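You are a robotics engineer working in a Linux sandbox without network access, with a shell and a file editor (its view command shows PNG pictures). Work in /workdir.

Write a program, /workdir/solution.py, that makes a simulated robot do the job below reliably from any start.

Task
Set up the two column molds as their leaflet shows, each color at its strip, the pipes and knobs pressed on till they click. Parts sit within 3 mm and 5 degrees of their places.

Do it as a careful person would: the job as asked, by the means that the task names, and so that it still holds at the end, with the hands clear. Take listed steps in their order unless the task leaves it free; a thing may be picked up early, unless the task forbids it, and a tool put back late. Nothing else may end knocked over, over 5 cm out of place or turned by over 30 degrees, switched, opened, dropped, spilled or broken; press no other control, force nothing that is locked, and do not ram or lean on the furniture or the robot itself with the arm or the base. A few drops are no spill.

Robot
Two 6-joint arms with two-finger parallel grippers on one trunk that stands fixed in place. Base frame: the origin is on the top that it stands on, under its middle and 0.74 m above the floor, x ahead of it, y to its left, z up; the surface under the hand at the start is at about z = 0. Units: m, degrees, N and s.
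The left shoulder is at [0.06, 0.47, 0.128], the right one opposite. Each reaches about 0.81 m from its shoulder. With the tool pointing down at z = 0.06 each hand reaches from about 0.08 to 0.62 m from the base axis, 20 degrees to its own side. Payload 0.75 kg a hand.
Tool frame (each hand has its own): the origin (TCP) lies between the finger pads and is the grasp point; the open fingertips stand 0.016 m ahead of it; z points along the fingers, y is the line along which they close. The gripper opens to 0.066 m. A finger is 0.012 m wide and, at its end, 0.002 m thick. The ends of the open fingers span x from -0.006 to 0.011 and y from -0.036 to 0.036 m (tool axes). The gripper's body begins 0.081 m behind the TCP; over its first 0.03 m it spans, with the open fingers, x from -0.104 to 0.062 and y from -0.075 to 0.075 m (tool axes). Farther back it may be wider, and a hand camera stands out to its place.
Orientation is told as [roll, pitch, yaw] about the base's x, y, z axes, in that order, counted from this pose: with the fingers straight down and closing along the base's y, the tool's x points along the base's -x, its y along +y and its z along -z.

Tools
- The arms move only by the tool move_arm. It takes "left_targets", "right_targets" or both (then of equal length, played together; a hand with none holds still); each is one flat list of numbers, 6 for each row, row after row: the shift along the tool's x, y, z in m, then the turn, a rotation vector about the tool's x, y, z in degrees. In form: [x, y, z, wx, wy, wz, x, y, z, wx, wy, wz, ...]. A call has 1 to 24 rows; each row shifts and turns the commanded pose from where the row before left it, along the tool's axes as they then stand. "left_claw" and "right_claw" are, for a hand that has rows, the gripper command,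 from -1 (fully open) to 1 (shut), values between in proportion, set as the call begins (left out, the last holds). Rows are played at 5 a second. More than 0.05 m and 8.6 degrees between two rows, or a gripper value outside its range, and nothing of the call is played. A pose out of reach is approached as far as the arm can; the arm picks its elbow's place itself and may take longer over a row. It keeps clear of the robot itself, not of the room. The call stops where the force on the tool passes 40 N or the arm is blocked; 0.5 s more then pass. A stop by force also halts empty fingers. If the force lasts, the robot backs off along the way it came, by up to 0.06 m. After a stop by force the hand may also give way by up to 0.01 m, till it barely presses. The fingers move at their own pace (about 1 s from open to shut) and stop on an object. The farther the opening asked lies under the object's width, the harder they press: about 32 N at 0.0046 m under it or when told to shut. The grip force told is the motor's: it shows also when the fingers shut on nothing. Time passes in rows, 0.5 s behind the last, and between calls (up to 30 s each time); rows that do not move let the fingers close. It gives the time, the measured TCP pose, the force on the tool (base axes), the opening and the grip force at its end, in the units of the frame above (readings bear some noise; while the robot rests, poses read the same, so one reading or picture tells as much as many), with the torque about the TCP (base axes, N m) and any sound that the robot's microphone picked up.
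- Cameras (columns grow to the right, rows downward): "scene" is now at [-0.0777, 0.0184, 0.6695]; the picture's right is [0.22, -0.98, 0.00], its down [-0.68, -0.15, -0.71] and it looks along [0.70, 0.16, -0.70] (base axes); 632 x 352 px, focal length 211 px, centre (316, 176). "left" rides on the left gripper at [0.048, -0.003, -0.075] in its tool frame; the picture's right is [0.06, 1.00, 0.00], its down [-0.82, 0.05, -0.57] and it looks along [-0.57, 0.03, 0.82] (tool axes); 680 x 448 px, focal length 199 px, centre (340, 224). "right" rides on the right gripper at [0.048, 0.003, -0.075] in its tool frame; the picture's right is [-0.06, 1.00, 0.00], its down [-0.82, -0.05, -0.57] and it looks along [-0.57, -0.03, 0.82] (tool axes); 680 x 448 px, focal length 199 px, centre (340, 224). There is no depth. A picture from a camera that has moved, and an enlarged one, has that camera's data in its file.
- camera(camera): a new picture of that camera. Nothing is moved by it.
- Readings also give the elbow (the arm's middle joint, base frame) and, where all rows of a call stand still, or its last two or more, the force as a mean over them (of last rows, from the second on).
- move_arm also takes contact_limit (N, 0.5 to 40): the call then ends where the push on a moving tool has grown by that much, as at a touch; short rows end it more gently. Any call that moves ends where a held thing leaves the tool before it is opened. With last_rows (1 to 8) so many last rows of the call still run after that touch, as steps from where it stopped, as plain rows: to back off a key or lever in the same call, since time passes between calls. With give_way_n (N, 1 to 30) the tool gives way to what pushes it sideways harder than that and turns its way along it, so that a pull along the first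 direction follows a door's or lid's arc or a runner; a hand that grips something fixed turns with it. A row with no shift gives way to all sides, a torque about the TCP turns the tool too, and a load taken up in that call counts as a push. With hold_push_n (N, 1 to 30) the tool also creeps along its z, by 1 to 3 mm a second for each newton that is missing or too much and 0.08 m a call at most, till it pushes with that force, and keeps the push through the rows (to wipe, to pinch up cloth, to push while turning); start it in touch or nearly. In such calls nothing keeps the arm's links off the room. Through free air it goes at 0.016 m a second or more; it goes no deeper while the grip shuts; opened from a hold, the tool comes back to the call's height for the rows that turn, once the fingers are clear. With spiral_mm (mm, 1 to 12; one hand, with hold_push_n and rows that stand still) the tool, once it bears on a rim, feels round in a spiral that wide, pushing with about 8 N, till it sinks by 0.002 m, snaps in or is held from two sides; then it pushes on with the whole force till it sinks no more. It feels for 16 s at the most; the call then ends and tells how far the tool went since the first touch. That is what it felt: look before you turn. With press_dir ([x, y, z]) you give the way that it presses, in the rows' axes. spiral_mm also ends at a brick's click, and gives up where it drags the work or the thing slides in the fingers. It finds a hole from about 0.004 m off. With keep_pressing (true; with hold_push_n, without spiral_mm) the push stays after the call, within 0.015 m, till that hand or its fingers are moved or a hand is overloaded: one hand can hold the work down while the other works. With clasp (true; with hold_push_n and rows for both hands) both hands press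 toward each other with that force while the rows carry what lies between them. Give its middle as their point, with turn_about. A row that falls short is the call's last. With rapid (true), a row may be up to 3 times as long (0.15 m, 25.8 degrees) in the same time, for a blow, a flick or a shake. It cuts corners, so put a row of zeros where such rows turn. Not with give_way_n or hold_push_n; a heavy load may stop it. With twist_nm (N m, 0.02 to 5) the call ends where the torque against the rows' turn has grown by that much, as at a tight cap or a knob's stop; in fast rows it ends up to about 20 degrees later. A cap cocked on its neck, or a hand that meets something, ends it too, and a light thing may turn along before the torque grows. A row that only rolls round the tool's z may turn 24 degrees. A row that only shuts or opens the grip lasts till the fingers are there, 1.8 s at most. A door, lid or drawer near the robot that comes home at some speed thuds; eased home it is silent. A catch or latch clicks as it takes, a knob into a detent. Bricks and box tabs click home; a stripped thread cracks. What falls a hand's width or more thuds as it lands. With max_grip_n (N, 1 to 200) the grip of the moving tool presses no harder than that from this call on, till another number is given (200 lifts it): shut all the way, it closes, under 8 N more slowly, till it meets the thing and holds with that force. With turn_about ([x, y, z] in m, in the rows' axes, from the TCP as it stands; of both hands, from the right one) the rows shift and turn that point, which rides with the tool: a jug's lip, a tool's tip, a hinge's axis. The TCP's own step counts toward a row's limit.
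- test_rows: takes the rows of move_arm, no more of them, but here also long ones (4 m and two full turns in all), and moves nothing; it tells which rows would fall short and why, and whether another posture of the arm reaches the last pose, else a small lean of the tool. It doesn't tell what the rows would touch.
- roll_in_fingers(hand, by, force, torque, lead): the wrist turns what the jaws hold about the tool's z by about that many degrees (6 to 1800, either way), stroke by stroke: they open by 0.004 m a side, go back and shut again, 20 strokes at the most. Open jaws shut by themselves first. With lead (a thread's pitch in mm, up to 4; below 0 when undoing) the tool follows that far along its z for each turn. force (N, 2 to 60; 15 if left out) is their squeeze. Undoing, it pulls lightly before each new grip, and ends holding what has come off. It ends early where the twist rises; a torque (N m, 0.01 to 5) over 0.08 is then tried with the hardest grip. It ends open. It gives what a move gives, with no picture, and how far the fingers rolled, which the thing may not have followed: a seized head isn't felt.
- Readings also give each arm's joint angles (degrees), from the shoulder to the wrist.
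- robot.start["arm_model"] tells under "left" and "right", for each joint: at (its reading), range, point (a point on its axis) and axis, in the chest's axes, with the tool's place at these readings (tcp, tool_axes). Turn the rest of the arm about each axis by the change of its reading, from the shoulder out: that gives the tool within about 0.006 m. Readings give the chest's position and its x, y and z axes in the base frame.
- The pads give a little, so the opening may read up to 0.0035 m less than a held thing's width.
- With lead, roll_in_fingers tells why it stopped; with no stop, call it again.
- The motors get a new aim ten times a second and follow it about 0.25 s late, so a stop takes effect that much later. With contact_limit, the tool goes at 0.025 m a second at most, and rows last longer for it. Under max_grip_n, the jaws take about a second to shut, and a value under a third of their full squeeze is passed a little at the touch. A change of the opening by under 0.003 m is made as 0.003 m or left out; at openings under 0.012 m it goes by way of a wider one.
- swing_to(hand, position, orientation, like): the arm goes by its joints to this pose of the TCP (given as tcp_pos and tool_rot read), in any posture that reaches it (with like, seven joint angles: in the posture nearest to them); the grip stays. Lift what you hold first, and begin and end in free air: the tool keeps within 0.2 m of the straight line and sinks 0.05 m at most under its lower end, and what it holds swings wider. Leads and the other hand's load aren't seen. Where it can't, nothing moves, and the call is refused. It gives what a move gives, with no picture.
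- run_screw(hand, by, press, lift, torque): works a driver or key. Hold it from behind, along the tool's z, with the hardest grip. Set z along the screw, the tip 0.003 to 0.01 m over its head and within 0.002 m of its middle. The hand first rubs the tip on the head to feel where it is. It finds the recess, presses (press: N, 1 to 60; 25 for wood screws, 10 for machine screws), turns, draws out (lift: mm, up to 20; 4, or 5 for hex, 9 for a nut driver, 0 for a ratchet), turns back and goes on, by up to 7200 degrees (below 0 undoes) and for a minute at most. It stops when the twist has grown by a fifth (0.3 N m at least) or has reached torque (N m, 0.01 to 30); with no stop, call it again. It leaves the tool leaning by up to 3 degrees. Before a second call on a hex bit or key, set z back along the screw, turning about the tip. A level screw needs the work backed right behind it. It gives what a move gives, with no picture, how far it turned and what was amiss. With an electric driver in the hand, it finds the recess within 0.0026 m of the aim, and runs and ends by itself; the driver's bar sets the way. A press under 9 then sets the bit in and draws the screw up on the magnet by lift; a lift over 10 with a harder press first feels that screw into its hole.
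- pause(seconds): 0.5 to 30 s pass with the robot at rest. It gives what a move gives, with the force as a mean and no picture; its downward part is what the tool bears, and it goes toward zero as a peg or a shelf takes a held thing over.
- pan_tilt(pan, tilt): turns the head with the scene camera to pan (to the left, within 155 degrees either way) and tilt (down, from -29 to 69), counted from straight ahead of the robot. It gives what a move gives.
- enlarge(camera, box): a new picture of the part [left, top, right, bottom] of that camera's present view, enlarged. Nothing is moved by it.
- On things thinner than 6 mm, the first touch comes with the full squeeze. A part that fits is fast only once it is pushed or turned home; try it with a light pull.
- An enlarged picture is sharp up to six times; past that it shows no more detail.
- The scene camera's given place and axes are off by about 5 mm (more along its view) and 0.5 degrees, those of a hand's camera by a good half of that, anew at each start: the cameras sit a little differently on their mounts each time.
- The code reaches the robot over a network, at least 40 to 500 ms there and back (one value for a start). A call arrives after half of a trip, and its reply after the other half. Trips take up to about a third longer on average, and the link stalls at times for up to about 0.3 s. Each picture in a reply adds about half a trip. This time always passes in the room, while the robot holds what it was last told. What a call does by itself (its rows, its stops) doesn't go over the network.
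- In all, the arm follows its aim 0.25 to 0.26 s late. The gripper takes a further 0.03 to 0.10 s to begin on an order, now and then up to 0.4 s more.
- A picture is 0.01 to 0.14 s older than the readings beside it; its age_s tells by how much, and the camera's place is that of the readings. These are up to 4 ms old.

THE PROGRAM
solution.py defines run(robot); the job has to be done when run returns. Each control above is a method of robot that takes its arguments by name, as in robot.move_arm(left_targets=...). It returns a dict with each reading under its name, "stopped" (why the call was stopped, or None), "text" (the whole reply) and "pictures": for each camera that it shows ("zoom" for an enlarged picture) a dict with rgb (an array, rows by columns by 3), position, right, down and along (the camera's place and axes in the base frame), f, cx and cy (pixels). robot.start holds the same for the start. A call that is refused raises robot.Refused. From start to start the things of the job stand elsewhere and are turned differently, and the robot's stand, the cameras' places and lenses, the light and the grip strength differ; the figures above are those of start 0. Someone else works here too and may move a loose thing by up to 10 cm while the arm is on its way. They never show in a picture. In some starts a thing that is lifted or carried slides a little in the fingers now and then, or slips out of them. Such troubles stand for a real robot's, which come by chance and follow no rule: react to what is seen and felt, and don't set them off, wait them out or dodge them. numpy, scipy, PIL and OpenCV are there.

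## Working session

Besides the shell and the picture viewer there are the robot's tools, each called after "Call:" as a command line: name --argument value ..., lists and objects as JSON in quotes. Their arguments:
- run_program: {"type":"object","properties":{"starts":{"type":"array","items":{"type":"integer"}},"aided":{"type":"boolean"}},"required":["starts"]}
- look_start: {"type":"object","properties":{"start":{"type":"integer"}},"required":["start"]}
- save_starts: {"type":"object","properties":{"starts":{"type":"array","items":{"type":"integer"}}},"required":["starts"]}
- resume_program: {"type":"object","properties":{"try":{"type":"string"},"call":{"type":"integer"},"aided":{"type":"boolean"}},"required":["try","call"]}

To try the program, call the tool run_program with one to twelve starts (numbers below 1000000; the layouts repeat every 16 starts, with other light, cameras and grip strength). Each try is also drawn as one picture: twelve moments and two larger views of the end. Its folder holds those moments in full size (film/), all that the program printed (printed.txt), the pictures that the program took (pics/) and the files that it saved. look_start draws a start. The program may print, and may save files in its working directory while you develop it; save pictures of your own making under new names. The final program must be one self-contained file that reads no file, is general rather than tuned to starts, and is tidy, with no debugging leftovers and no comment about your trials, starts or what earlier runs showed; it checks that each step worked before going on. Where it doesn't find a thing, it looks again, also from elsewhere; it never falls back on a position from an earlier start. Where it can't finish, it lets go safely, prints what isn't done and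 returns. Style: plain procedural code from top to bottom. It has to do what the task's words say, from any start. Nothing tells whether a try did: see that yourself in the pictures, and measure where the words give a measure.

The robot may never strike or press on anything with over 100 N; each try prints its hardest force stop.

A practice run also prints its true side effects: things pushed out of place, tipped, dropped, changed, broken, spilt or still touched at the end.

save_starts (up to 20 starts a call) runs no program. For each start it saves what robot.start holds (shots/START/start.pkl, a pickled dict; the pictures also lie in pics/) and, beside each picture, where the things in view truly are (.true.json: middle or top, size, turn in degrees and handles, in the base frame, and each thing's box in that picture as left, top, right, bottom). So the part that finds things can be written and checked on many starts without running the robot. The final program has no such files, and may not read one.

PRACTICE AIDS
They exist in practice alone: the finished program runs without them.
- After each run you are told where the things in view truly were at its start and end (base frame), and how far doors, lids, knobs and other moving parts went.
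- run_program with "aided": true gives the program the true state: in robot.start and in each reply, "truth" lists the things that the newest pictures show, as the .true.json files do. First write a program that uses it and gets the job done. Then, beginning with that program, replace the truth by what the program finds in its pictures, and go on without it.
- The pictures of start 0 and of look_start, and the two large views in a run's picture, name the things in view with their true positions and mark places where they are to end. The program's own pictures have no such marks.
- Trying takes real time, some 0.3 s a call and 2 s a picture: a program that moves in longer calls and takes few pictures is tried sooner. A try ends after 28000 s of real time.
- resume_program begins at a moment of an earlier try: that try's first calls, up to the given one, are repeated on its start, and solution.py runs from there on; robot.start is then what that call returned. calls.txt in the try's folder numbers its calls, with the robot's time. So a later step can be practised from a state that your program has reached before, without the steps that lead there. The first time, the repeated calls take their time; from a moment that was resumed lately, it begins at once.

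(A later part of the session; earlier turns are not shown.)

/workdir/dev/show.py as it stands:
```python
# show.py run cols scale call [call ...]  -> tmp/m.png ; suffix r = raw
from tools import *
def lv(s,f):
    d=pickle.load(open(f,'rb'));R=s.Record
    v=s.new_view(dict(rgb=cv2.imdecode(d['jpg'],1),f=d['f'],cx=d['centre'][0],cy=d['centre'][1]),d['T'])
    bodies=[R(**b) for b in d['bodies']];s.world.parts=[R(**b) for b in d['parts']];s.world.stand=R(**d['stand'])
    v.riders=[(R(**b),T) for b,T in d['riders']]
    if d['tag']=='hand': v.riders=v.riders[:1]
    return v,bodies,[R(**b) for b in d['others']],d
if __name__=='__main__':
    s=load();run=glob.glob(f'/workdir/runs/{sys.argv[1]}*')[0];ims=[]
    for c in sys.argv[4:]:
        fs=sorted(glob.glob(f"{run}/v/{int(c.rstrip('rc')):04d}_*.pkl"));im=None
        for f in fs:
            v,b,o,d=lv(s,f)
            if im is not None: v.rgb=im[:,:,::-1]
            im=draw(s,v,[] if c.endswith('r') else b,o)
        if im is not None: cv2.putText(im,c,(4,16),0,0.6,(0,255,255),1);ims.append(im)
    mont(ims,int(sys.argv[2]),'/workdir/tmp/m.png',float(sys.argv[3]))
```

Call:
run_program --starts '[5]'

```text
start 5: the program ran to its end; ended at 21 s after 40 calls; force stops 0; side effects: none; picture: runs/010_start5/film.png
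truly, at the start (base frame, m): pipe end cup middle [0.335, 0.248, 0.012], turned -157.0 degrees; pink flower screen middle [0.266, 0.149, 0.071], turned -15.0 degrees; pipe end cup middle [0.26, -0.125, 0.012], turned -130.0 degrees; blue star screen middle [0.125, 0.113, 0.071], turned 162.0 degrees; wooden guide bar middle [0.471, 0.107, 0.008], turned 71.0 degrees; clear mold pipe middle [0.46, 0.33, 0.025], turned 178.0 degrees; pink pull knob middle [0.266, 0.068, 0.01], turned -2.0 degrees; clear mold pipe middle [0.377, -0.08, 0.025], turned -8.0 degrees; blue pull knob middle [0.199, -0.034, 0.01], turned 166.0 degrees; column mold stand middle [0.365, 0.1, 0.011], turned -90.0 degrees; heart block middle [0.375, -0.2, 0.014], turned -93.0 degrees; letter n block middle [0.305, -0.2, 0.014], turned -94.0 degrees; letter o block middle [0.375, -0.255, 0.014], turned -87.0 degrees; letter p block middle [0.305, -0.255, 0.014], turned -85.0 degrees; column mold leaflet middle [0.629, 0.1, 0.133], turned -90.0 degrees; red clamp nut middle [0.27, -0.35, 0.007], turned 0.0 degrees
truly, at the end (base frame, m): pipe end cup middle [0.335, 0.248, 0.012], turned -157.0 degrees; pink flower screen middle [0.266, 0.149, 0.071], turned -15.0 degrees; pipe end cup middle [0.26, -0.125, 0.012], turned -130.0 degrees; blue star screen middle [0.125, 0.113, 0.071], turned 162.0 degrees; wooden guide bar middle [0.471, 0.107, 0.008], turned 71.0 degrees; clear mold pipe middle [0.46, 0.33, 0.025], turned 178.0 degrees; pink pull knob middle [0.266, 0.068, 0.01], turned -2.0 degrees; clear mold pipe middle [0.377, -0.08, 0.025], turned -8.0 degrees; blue pull knob middle [0.199, -0.034, 0.01], turned 166.0 degrees; embosser bed middle [0.365, -0.39, 0.022], turned -90.0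 degrees; clamp frame middle [0.47, -0.39, 0.005], turned -90.0 degrees; embosser leaflet middle [0.629, -0.39, 0.133], turned -90.0 degrees; red clamp nut middle [0.27, -0.43, 0.007], turned 0.0 degrees; red clamp nut middle [0.27, -0.35, 0.007], turned 0.0 degrees; letter o block middle [0.375, -0.255, 0.014], turned -87.0 degrees; letter p block middle [0.305, -0.255, 0.014], turned -85.0 degrees
EXC Trouble("it can't be reached")
```

```bash
cd /workdir; cat runs/010_start5/log.txt | cut -c1-170; ls runs/010_start5/v | tr '\n' ' '; wc -l src/*
```

```text
0 lens right [-0.6 0.0 1.2 -0.5 -1.9 -1.0] 1.00
1 lens left [0.8 -0.1 -1.4 1.8 -0.8 -4.4] 1.00
7 search stand None [0.364 0.103 0.011] 0.000 0.498 0.498
8 search stand None [0.318 0.092 0.011] 0.000 0.225 0.291
9 search stand None [0.317 0.110 0.011] 0.000 0.168 0.278
10 stand [0.376 0.106 -0.000] 0.98 [0.006 0.001 -0.000 0.000 -0.004 -0.008] {'pink': np.float64(0.0466), 'blue': np.float64(-0.0466)}
11 search screen pink [0.276 0.155 0.071] 0.000 0.599 0.599
12 search screen pink [0.330 0.176 0.013] 97.00 0.615 0.615
13 search screen pink [0.330 0.176 0.013] 97.00 0.639 0.639
14 search screen pink [0.330 0.176 0.013] 97.00 0.611 0.611
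15 search screen pink [0.285 0.070 0.071] 0.000 0.179 0.273
16 search screen blue [0.190 0.146 0.013] 97.00 0.466 0.574
17 search screen blue [0.133 0.118 0.071] 0.000 0.671 0.671
18 search screen blue [0.192 0.145 0.013] 97.00 0.331 0.483
19 search screen blue [0.184 0.141 0.013] 97.00 0.540 0.540
20 search screen blue [0.212 -0.021 0.071] 0.000 0.089 0.166
21 search knob pink [0.275 0.073 0.010] 0.000 1.00 1.00
22 search knob blue [0.208 -0.030 0.010] 0.000 0.98 0.98
23 search bar tan [0.483 0.114 0.008] 0.000 0.84 0.84
24 search pipe grey [0.473 0.339 0.025] 90.00 0.81 0.81
25 search pipe grey [0.388 -0.075 0.025] 90.00 0.85 0.85
26 search cup grey [0.346 0.256 0.012] 0.000 0.72 0.72
27 search cup grey [0.271 -0.122 0.012] 0.000 0.640 0.640
28 search cup grey [0.346 0.256 0.012] 180.00 0.70 0.70
29 search cup grey [0.261 -0.119 0.028] 90.00 0.406 0.406
30 search cup grey [0.334 0.249 0.028] 90.00 0.522 0.522
31 search cup grey [0.271 -0.122 0.012] 180.00 0.94 0.94
32 search cup grey [0.345 0.256 0.012] 0.000 0.186 0.186
33 search cup grey [0.346 0.256 0.012] 180.00 0.70 0.70
34 search cup grey [0.334 0.249 0.028] 90.00 0.493 0.493
35 search cup grey [0.471 -0.329 0.012] 0.00 0.285 0.333
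36 search cup grey [0.461 -0.323 0.028] 90.00 0.288 0.333
37 search cup grey [0.459 -0.355 0.012] 0.000 0.210 0.417
37 ==== STEP (cup blue) clock 6.30 real 27
40 follow [-0.000 -0.000 0.000 0.000 0.000 -0.000] 1.00
40 EXC Traceback (most recent call last):
  File "solution.py", line 1522, in run
    try: _run(robot)
         ~~~~^^^^^^^
  File "solution.py", line 1473, in run
    do_step(kind, colour)
    ~~~~~~~^^^^^^^^^^^^^^
  File "solution.py", line 1437, in do_step
    raise Trouble("it can't be reached")
<run_path>.Trouble: it can't be reached

40 END clock 6.30 real 35
0007_search.pkl 0008_search.pkl 0009_search.pkl 0011_search.pkl 0012_search.pkl 0013_search.pkl 0014_search.pkl 0015_search.pkl 0016_search.pkl 0017_search.pkl 0018_search.pkl 0019_search.pkl 0020_search.pkl 0021_search.pkl 0022_search.pkl 0023_search.pkl 0024_search.pkl 0025_search.pkl 0026_search.pkl 0027_search.pkl 0028_search.pkl 0029_search.pkl 0030_search.pkl 0031_search.pkl 0032_search.pkl 0033_search.pkl 0034_search.pkl 0035_search.pkl 0036_search.pkl 0037_overview.pkl 0037_search.pkl 0040_overview.pkl   144 src/p1_head.py
  133 src/p2_arm.py
  264 src/p3_edges.py
  178 src/p4_find.py
  222 src/p5_plan.py
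  240 src/p6_look.py
  239 src/p7_handle.py
   54 src/p8_job.py
 1474 total
```

```bash
cd /workdir; python3 dev/show.py 010 3 0.75 7 11 17 26 27 40
```

```text
(no output)
```

View /workdir/tmp/m.png

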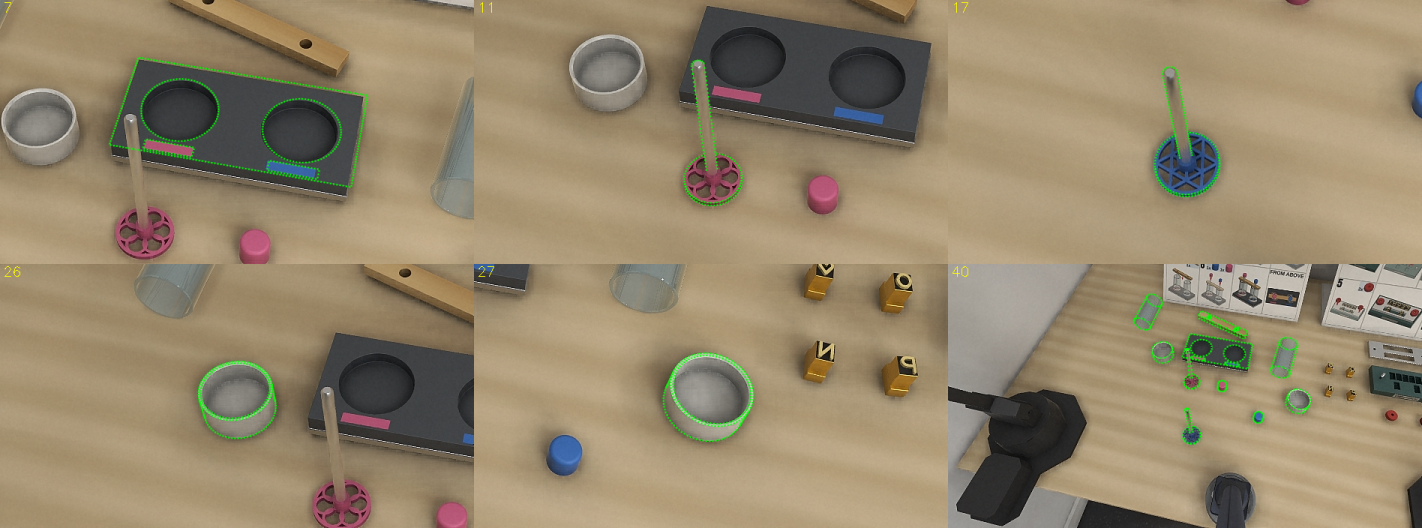

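```bash
cd /workdir && ls -la src dev runs && cat src/p1_head.py src/p2*.py
```

```text
dev:
total 108
drwxr-xr-x  2 agent agent  4096 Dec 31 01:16 .
drwxr-xr-x 10 agent agent  4096 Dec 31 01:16 ..
-rw-r--r--  1 agent agent  2244 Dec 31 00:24 base0.py
-rwxr-xr-x  1 agent agent   312 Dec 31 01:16 build.sh
-rw-r--r--  1 agent agent  2035 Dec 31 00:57 exp1.py
-rw-r--r--  1 agent agent  1095 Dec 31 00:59 exp2.py
-rw-r--r--  1 agent agent  8077 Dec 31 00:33 fit0.py
-rw-r--r--  1 agent agent  2583 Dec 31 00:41 kin0.py
-rw-r--r--  1 agent agent 12904 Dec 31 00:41 lib0.py
-rw-r--r--  1 agent agent   635 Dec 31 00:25 mont.py
-rw-r--r--  1 agent agent   666 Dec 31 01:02 plot.py
-rw-r--r--  1 agent agent  1654 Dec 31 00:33 shape0.py
-rw-r--r--  1 agent agent  1031 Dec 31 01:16 show.py
-rw-r--r--  1 agent agent  1156 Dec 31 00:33 t1.py
-rw-r--r--  1 agent agent   815 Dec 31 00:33 t2.py
-rw-r--r--  1 agent agent  1339 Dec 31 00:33 t3.py
-rw-r--r--  1 agent agent   705 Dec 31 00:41 t4.py
-rw-r--r--  1 agent agent  1747 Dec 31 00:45 t5.py
-rw-r--r--  1 agent agent  2246 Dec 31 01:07 t6.py
-rw-r--r--  1 agent agent  1617 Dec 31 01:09 t7.py
-rw-r--r--  1 agent agent  2318 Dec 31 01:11 t8.py
-rw-r--r--  1 agent agent  2645 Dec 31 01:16 tail.py
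-rw-r--r--  1 agent agent  2827 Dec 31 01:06 tools.py

runs:
total 76
drwxr-xr-x 19 agent agent 4096 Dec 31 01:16 .
drwxr-xr-x 10 agent agent 4096 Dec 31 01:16 ..
drwxr-xr-x  4 agent agent 4096 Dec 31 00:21 002_start0
drwxr-xr-x  4 agent agent 4096 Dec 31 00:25 003_start0
drwxr-xr-x  4 agent agent 4096 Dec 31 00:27 004_start0
drwxr-xr-x  4 agent agent 4096 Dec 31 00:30 004_start5
drwxr-xr-x  4 agent agent 4096 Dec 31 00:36 005_start8
drwxr-xr-x  4 agent agent 4096 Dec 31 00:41 006_start8
drwxr-xr-x  4 agent agent 4096 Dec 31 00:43 007_start1
drwxr-xr-x  4 agent agent 4096 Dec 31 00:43 007_start13
drwxr-xr-x  4 agent agent 4096 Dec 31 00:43 007_start14
drwxr-xr-x  4 agent agent 4096 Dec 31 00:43 007_start3
drwxr-xr-x  4 agent agent 4096 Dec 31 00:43 007_start4
drwxr-xr-x  4 agent agent 4096 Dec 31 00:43 007_start9
drwxr-xr-x  4 agent agent 4096 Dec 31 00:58 008_start2
drwxr-xr-x  4 agent agent 4096 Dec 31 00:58 008_start7
drwxr-xr-x  4 agent agent 4096 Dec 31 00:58 008_start9
drwxr-xr-x  4 agent agent 4096 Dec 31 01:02 009_start9
drwxr-xr-x  5 agent agent 4096 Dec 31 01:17 010_start5

src:
total 92
drwxr-xr-x  2 agent agent  4096 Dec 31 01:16 .
drwxr-xr-x 10 agent agent  4096 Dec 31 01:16 ..
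-rw-r--r--  1 agent agent  6329 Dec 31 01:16 p1_head.py
-rw-r--r--  1 agent agent  6581 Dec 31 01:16 p2_arm.py
-rw-r--r--  1 agent agent 14228 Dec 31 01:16 p3_edges.py
-rw-r--r--  1 agent agent  9173 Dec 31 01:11 p4_find.py
-rw-r--r--  1 agent agent 11519 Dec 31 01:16 p5_plan.py
-rw-r--r--  1 agent agent 11817 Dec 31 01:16 p6_look.py
-rw-r--r--  1 agent agent 11047 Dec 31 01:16 p7_handle.py
-rw-r--r--  1 agent agent  2269 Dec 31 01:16 p8_job.py
"""Sets up the two column molds in the leaflet's order: cups, pipes, screens, guide bar, knobs.

Parts are found by colour in the head camera and measured by fitting their edges. The stand is the
reference that all three cameras and both arms are calibrated against. Units: m, rad, N.
"""
from functools import lru_cache
from itertools import product
from types import SimpleNamespace as Record

import cv2
import numpy as np
from scipy import ndimage
from scipy.optimize import least_squares
from scipy.spatial import ConvexHull
from scipy.spatial.transform import Rotation

DEG = np.pi / 180
UP = np.array([0.0, 0.0, 1.0])

# The kit. A part's frame has z up, as assembled, and its origin in the middle of its foot.
STAND_HALF_WIDTH, STAND_HALF_LENGTH, STAND_HEIGHT = 0.04245, 0.09, 0.022
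SEAT_OFFSET, RECESS_RADIUS, RECESS_DEPTH = 0.0466, 0.0292, 0.009
STRIP_NEAR, STRIP_FAR, STRIP_HALF_LENGTH = -0.0407, -0.032, 0.0185
CUP_RADIUS, CUP_MOUTH, CUP_HEIGHT, CUP_FLOOR = 0.028, 0.0262, 0.024, 0.003
PIPE_RADIUS, PIPE_BORE, PIPE_LENGTH = 0.025, 0.023, 0.1
DISC_RADIUS, DISC_HEIGHT = 0.021, 0.004
ROD_RADIUS, ROD_LENGTH, ROD_ROUNDING = 0.004, 0.142, 0.0012
BAR_HALF_WIDTH, BAR_HALF_LENGTH, BAR_HEIGHT, BAR_LUG, HOLE_RADIUS = 0.011, 0.08, 0.015, 0.0035, 0.00495
KNOB_RADIUS, KNOB_HEIGHT, KNOB_ROUNDING, KNOB_BORE_DEPTH = 0.011, 0.02, 0.002, 0.012

# The arms.
SHOULDER = np.array([0.06, 0.47, 0.128])
UPPER_ARM, FOREARM, HAND_LENGTH = np.array([0.05955, 0.0, 0.3]), 0.3, 0.1998
FLANGE_TO_TOOL = np.array([[0.0, 0.0, 1.0], [0.0, 1.0, 0.0], [-1.0, 0.0, 0.0]])
TOOL_DOWN = np.diag([-1.0, 1.0, -1.0])
JOINT_LOW = np.array([-100, -26, 14, -100, 15, -170]) * DEG
JOINT_HIGH = np.array([100, 66, 165, 100, 121, 170]) * DEG
PARKED = np.array([0, -15, 85, 0, 90, 0]) * DEG
STIFFNESS = np.array([60.0, 230.0, 235.0, 60.0, 150.0, 30.0])
FULL_OPENING = 0.066

# Corners of a finger in tool axes, y counted outward from the opening: four at the tip, four at the root.
FINGER = np.array([[-0.0019, 0.0, 0.0147], [0.0079, 0.0, 0.0147], [-0.0019, 0.0015, 0.0147], [0.0079, 0.0015, 0.0147],
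                   [-0.024, 0.0061, -0.046], [0.02, 0.0061, -0.046], [-0.02, 0.0285, -0.046], [0.0199, 0.0285, -0.046]])
FINGER_CARRIAGE = ([-0.025, 0.0, -0.08], [0.024, 0.029, -0.042])
FINGER_RAIL = ([-0.038, -0.075, -0.1], [0.03, 0.075, -0.078])

# The other bulk of a hand, as boxes in tool axes: motor, depth camera, hand camera.
HAND_BOXES = (([-0.04, -0.022, -0.135], [0.02, 0.022, -0.1]), ([-0.112, -0.021, -0.137], [-0.06, 0.021, -0.095]),
              ([0.03, -0.014, -0.1], [0.062, 0.014, -0.07]))

# The table is mapped on this grid. Things on it that are no part of the kit count as this high.
GRID_STEP = 0.004
GRID_X, GRID_Y = np.arange(-0.1, 0.8, GRID_STEP), np.arange(-0.6, 0.76, GRID_STEP)
TABLE = np.stack(np.broadcast_arrays(GRID_X[:, None], GRID_Y, 0.0), -1)
CLUTTER_HEIGHT, LEAFLET_HEIGHT, LEAFLET_SLOPE = 0.04, 0.27, np.tan(19 * DEG)

# How each kind is held: the width between the fingers, the spare room on each side when they open, the height
# of the pinch on the part and its depth in the tool, the squeeze, and the tool's best tilt from the part's axis.
HOLDS = {
    "cup": Record(width=0.056, spare=0.005, height=0.018, depth=0.01, force=12, tilt=0),
    "pipe": Record(width=0.05, spare=0.008, height=0.058, depth=0.007, force=30, tilt=45),
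    "screen": Record(width=0.008, spare=0.011, height=0.124, depth=0.007, force=20, tilt=0),
    "bar": Record(width=0.022, spare=0.008, height=0.0105, depth=0.01, force=20, tilt=0),
    "knob": Record(width=0.022, spare=0.008, height=0.012, depth=0.009, force=30, tilt=0),
}
PINCH_X, HOVER = 0.002, 0.06

# Where each kind ends: the height of its foot, the kind that takes it, how far above that it is first looked at,
# and the forces that it is pressed home with, one after the other.
CUP_FOOT = STAND_HEIGHT - RECESS_DEPTH
PIPE_FOOT = CUP_FOOT + CUP_FLOOR
SEATS = {
    "cup": Record(height=CUP_FOOT, onto="stand", staging=0.025, forces=(4, 6)),
    "pipe": Record(height=PIPE_FOOT, onto="cup", staging=0.025, forces=(5, 10, 15, 20, 25, 30)),
    "screen": Record(height=PIPE_FOOT, onto="pipe", staging=0.02, forces=(4, 5)),
    "bar": Record(height=PIPE_FOOT + PIPE_LENGTH - BAR_LUG, onto="screen", staging=0.025, forces=(4, 6)),
    "knob": Record(height=PIPE_FOOT + ROD_LENGTH - KNOB_BORE_DEPTH, onto="screen", staging=0.025, forces=(5, 10, 15, 20, 25, 30)),
}
PARTS = [("screen", "pink"), ("screen", "blue"), ("knob", "pink"), ("knob", "blue"), ("bar", "tan"),
         ("pipe", "grey"), ("pipe", "grey"), ("cup", "grey"), ("cup", "grey")]
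STEPS = [(kind, colour) for kind in SEATS for colour in ([None] if kind == "bar" else ["blue", "pink"])]
HEAD_DIRECTIONS = ((12, 58), (28, 52), (-5, 52))

world = Record()


class Trouble(Exception):
    """A step did not work."""


# ---------------------------------------------------------------- poses


def spin(axis, angle):
    """Rotation matrices about the x (0), y (1) or z (2) axis."""
    angle = np.asarray(angle, float)
    i, j = (axis + 1) % 3, (axis + 2) % 3
    R = np.zeros(angle.shape + (3, 3))
    R[..., axis, axis] = 1
    R[..., i, i] = R[..., j, j] = np.cos(angle)
    R[..., j, i] = np.sin(angle)
    R[..., i, j] = -np.sin(angle)
    return R


def pose(position=(0, 0, 0), R=np.eye(3)):
    position = np.asarray(position, float)
    T = np.zeros(np.broadcast_shapes(position.shape[:-1], R.shape[:-2]) + (4, 4))
    T[..., :3, :3], T[..., :3, 3], T[..., 3, 3] = R, position, 1
    return T


def inverse(T):
    return np.linalg.inv(T)


def carry(T, points):
    return np.asarray(points) @ np.swapaxes(T[..., :3, :3], -1, -2) + (T[..., None, :3, 3] if T.ndim > 2 else T[:3, 3])


def shifted(T, shift):
    return pose(T[..., :3, 3] + shift, T[..., :3, :3])


def nudged(T, twist):
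    """The pose turned about its origin by twist[:3] and shifted by twist[3:]."""
    return pose(T[:3, 3] + twist[3:], Rotation.from_rotvec(twist[:3]).as_matrix() @ T[:3, :3])


def twist_between(start, end):
    return np.r_[Rotation.from_matrix(end[:3, :3] @ start[:3, :3].T).as_rotvec(), end[:3, 3] - start[:3, 3]]


def length(vectors):
    return np.linalg.norm(vectors, axis=-1)


def unit(vectors):
    return vectors / (length(vectors)[..., None] + 1e-12)


def lean(T):
    return np.arccos(np.clip(T[2, 2], -1, 1))


# ---------------------------------------------------------------- arm kinematics


def chain(arm, q):
    """Tool pose, points on the six joint axes and their directions, for joint angles as read."""
    q = np.asarray(q)
    turret = spin(2, arm.sign * q[..., 0])
    upper = turret @ spin(1, q[..., 1])
    fore = upper @ spin(1, q[..., 2] - np.pi / 2)
    rolled = fore @ spin(0, arm.sign * q[..., 3])
    flange = rolled @ spin(1, q[..., 4]) @ spin(0, arm.sign * q[..., 5])
    elbow = arm.shoulder + upper @ UPPER_ARM
    wrist = elbow + FOREARM * fore[..., 0]
    shoulder = np.broadcast_to(arm.shoulder, elbow.shape)
    points = [shoulder, shoulder, elbow, wrist, wrist, wrist]
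    axes = [arm.sign * turret[..., 2], turret[..., 1], turret[..., 1],
            arm.sign * fore[..., 0], rolled[..., 1], arm.sign * flange[..., 0]]
    return pose(wrist + HAND_LENGTH * flange[..., 0], flange @ FLANGE_TO_TOOL), np.array(points), np.array(axes)


def tool_pose(arm, q=None):
    """Where the tool truly is, as far as the calibration knows."""
    return arm.correction @ chain(arm, (arm.q if q is None else q) + arm.offsets)[0]


def joints_for(arm, T):
    """Joint angles that truly bring the tool to the poses T; NaN where they are out of reach."""
    T = inverse(arm.correction) @ T
    wrist = T[..., :3, 3] - HAND_LENGTH * T[..., :3, 2] - arm.shoulder
    heading, radius, height = np.arctan2(wrist[..., 1], wrist[..., 0]), length(wrist[..., :2]), wrist[..., 2]
    reach, upper = length(wrist), length(UPPER_ARM)
    rise = np.arctan2(height, radius) + np.arccos(np.clip((upper**2 + reach**2 - FOREARM**2) / (2 * upper * reach), -1, 1))
    slope = np.arctan2(height - upper * np.sin(rise), radius - upper * np.cos(rise))
    shoulder = np.arctan2(UPPER_ARM[2], UPPER_ARM[0]) - rise
    M = np.swapaxes(spin(2, heading) @ spin(1, -slope), -1, -2) @ T[..., :3, :3] @ FLANGE_TO_TOOL.T
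    q = np.stack([arm.sign * heading, shoulder, np.pi / 2 - shoulder - slope,
                  arm.sign * np.arctan2(M[..., 1, 0], -M[..., 2, 0]), np.arccos(np.clip(M[..., 0, 0], -1, 1)),
                  arm.sign * np.arctan2(M[..., 0, 1], M[..., 0, 2])], -1) - arm.offsets
    reached = (reach < upper + FOREARM - 0.003) & np.all((q > JOINT_LOW - 2 * DEG) & (q < JOINT_HIGH + 2 * DEG), -1)
    return np.where(reached[..., None], q, np.nan)


def jacobian(arm, q, point):
    """Turn of the tool and shift of a point that rides with it, for a turn of each joint."""
    _, points, axes = chain(arm, q)
    return np.c_[axes, np.cross(axes, point - points)].T


def read_joints(arm, reply):
    """The joint angles, refined with the finer readings of the tool's pose and the elbow."""
    q = np.delete(np.array(reply[arm.side + "_joint angles"], float), 2) * DEG
    turn = Rotation.from_euler("xyz", reply[arm.side + "_tool_rot"], degrees=True).as_matrix()
    T, points, _ = chain(arm, q)
    miss = twist_between(T, pose(reply[arm.side + "_tcp_pos"], turn @ TOOL_DOWN))
    at_elbow = jacobian(arm, q, points[2])[3:] * [1, 1, 0, 0, 0, 0]
    weights = np.r_[np.ones(9), np.full(6, 6.0)]
    A = np.vstack([np.eye(6), jacobian(arm, q, T[:3, 3]), at_elbow])
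    b = np.r_[np.zeros(6), miss, reply[arm.side + "_elbow"] - points[2]]
    return q + np.linalg.lstsq(A * weights[:, None], b * weights, rcond=None)[0]


def new_arm(side, start):
    sign = -1 if side == "left" else 1
    arm = Record(side=side, sign=sign, shoulder=SHOULDER * [1, -sign, 1], offsets=np.zeros(6), mounting=pose(), correction=pose(),
                 sag=np.zeros(6), play=np.array([0.2, 0.6, 0.4, 0.3, 0.2, 0.2]) * DEG,
                 opening=start[side + "_grip_width"], held=None, sightings=[], lens_doubt=0.003)
    arm.q = read_joints(arm, start)
    arm.aim = arm.q.copy()
    arm.lens = inverse(tool_pose(arm)) @ camera_pose(start["pictures"][side])
    return arm


# ---------------------------------------------------------------- arm motion


def rows_along(arm, aims, pace):
    """Rows for move_arm that take the commanded joint angles through the given ones."""
    rows, last = [], arm.aim
    for aim in aims:
        count = 1
        while True:
            poses = chain(arm, np.linspace(last, aim, count + 1))[0]
            steps = inverse(poses[:-1]) @ poses[1:]
            turns = Rotation.from_matrix(steps[:, :3, :3]).as_rotvec(degrees=True)
            excess = max(length(steps[:, :3, 3]).max() / pace, length(turns).max() / min(8, 250 * pace))
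            if excess <= 1:
                break
            count = int(count * excess) + 1
        rows += np.c_[steps[:, :3, 3], turns].tolist()
        last = aim
    return rows


def drive(arm, aims, pace=0.04, touching=False, **options):
    """Commands the joints through aims, at most pace metres a row. Tells whether that ran unstopped."""
    rows, before, stopped = rows_along(arm, aims, pace), arm.q, None
    while rows and not stopped:
        batch, rows = rows[:24], rows[24:]
        reply = world.robot.move_arm(**{arm.side + "_targets": [x for row in batch for x in row]}, **options)
        stopped = reply["stopped"]
        heard(reply)  #D
        world.clicked = world.clicked or "click" in reply["text"].lower()
    arm.q = read_joints(arm, reply)
    arm.opening, arm.force = reply[arm.side + "_grip_width"], np.array(reply[arm.side + "_ft_force"])
    arm.aim = arm.q.copy() if stopped else aims[-1]
    if not stopped and not touching:
        lag, moved = arm.aim - arm.q, arm.q - before
        sag = np.where(np.abs(moved) > 0.1 * DEG, lag - np.sign(moved) * arm.play, np.clip(arm.sag, lag - arm.play, lag + arm.play))
        arm.sag += (sag - arm.sag) * np.where(np.abs(moved) > 3 * DEG, 0.8, 0.55)
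    return not stopped


def aim_for(arm, q, last=None):
    """The command that brings the joints to q in spite of their sag and friction."""
    step = q - (arm.q if last is None else last)
    return q + arm.sag + arm.play * np.where(np.abs(step) > 0.02 * DEG, np.sign(step), 0)


def measure_friction(arm):
    """Rocks all joints to and fro to learn how far each trails its command."""
    middle, lags = arm.aim, []
    for way in (1, -1) * 3:
        drive(arm, [middle - way * 2.5 * DEG, middle], pace=0.006)
        lags.append(way * (arm.aim - arm.q))
    arm.play = np.clip(np.mean(lags, 0) / DEG, 0.08, [0.3, 1.2, 0.6, 0.18, 0.18, 0.18]) * DEG
    arm.sag = arm.aim - arm.q + arm.play


def set_grip(arm, opening, force=200):
    claw = float(np.clip(1 - 2 * opening / FULL_OPENING, -1, 1))
    drive(arm, [arm.aim], touching=True, max_grip_n=force, **{arm.side + "_claw": claw})
```

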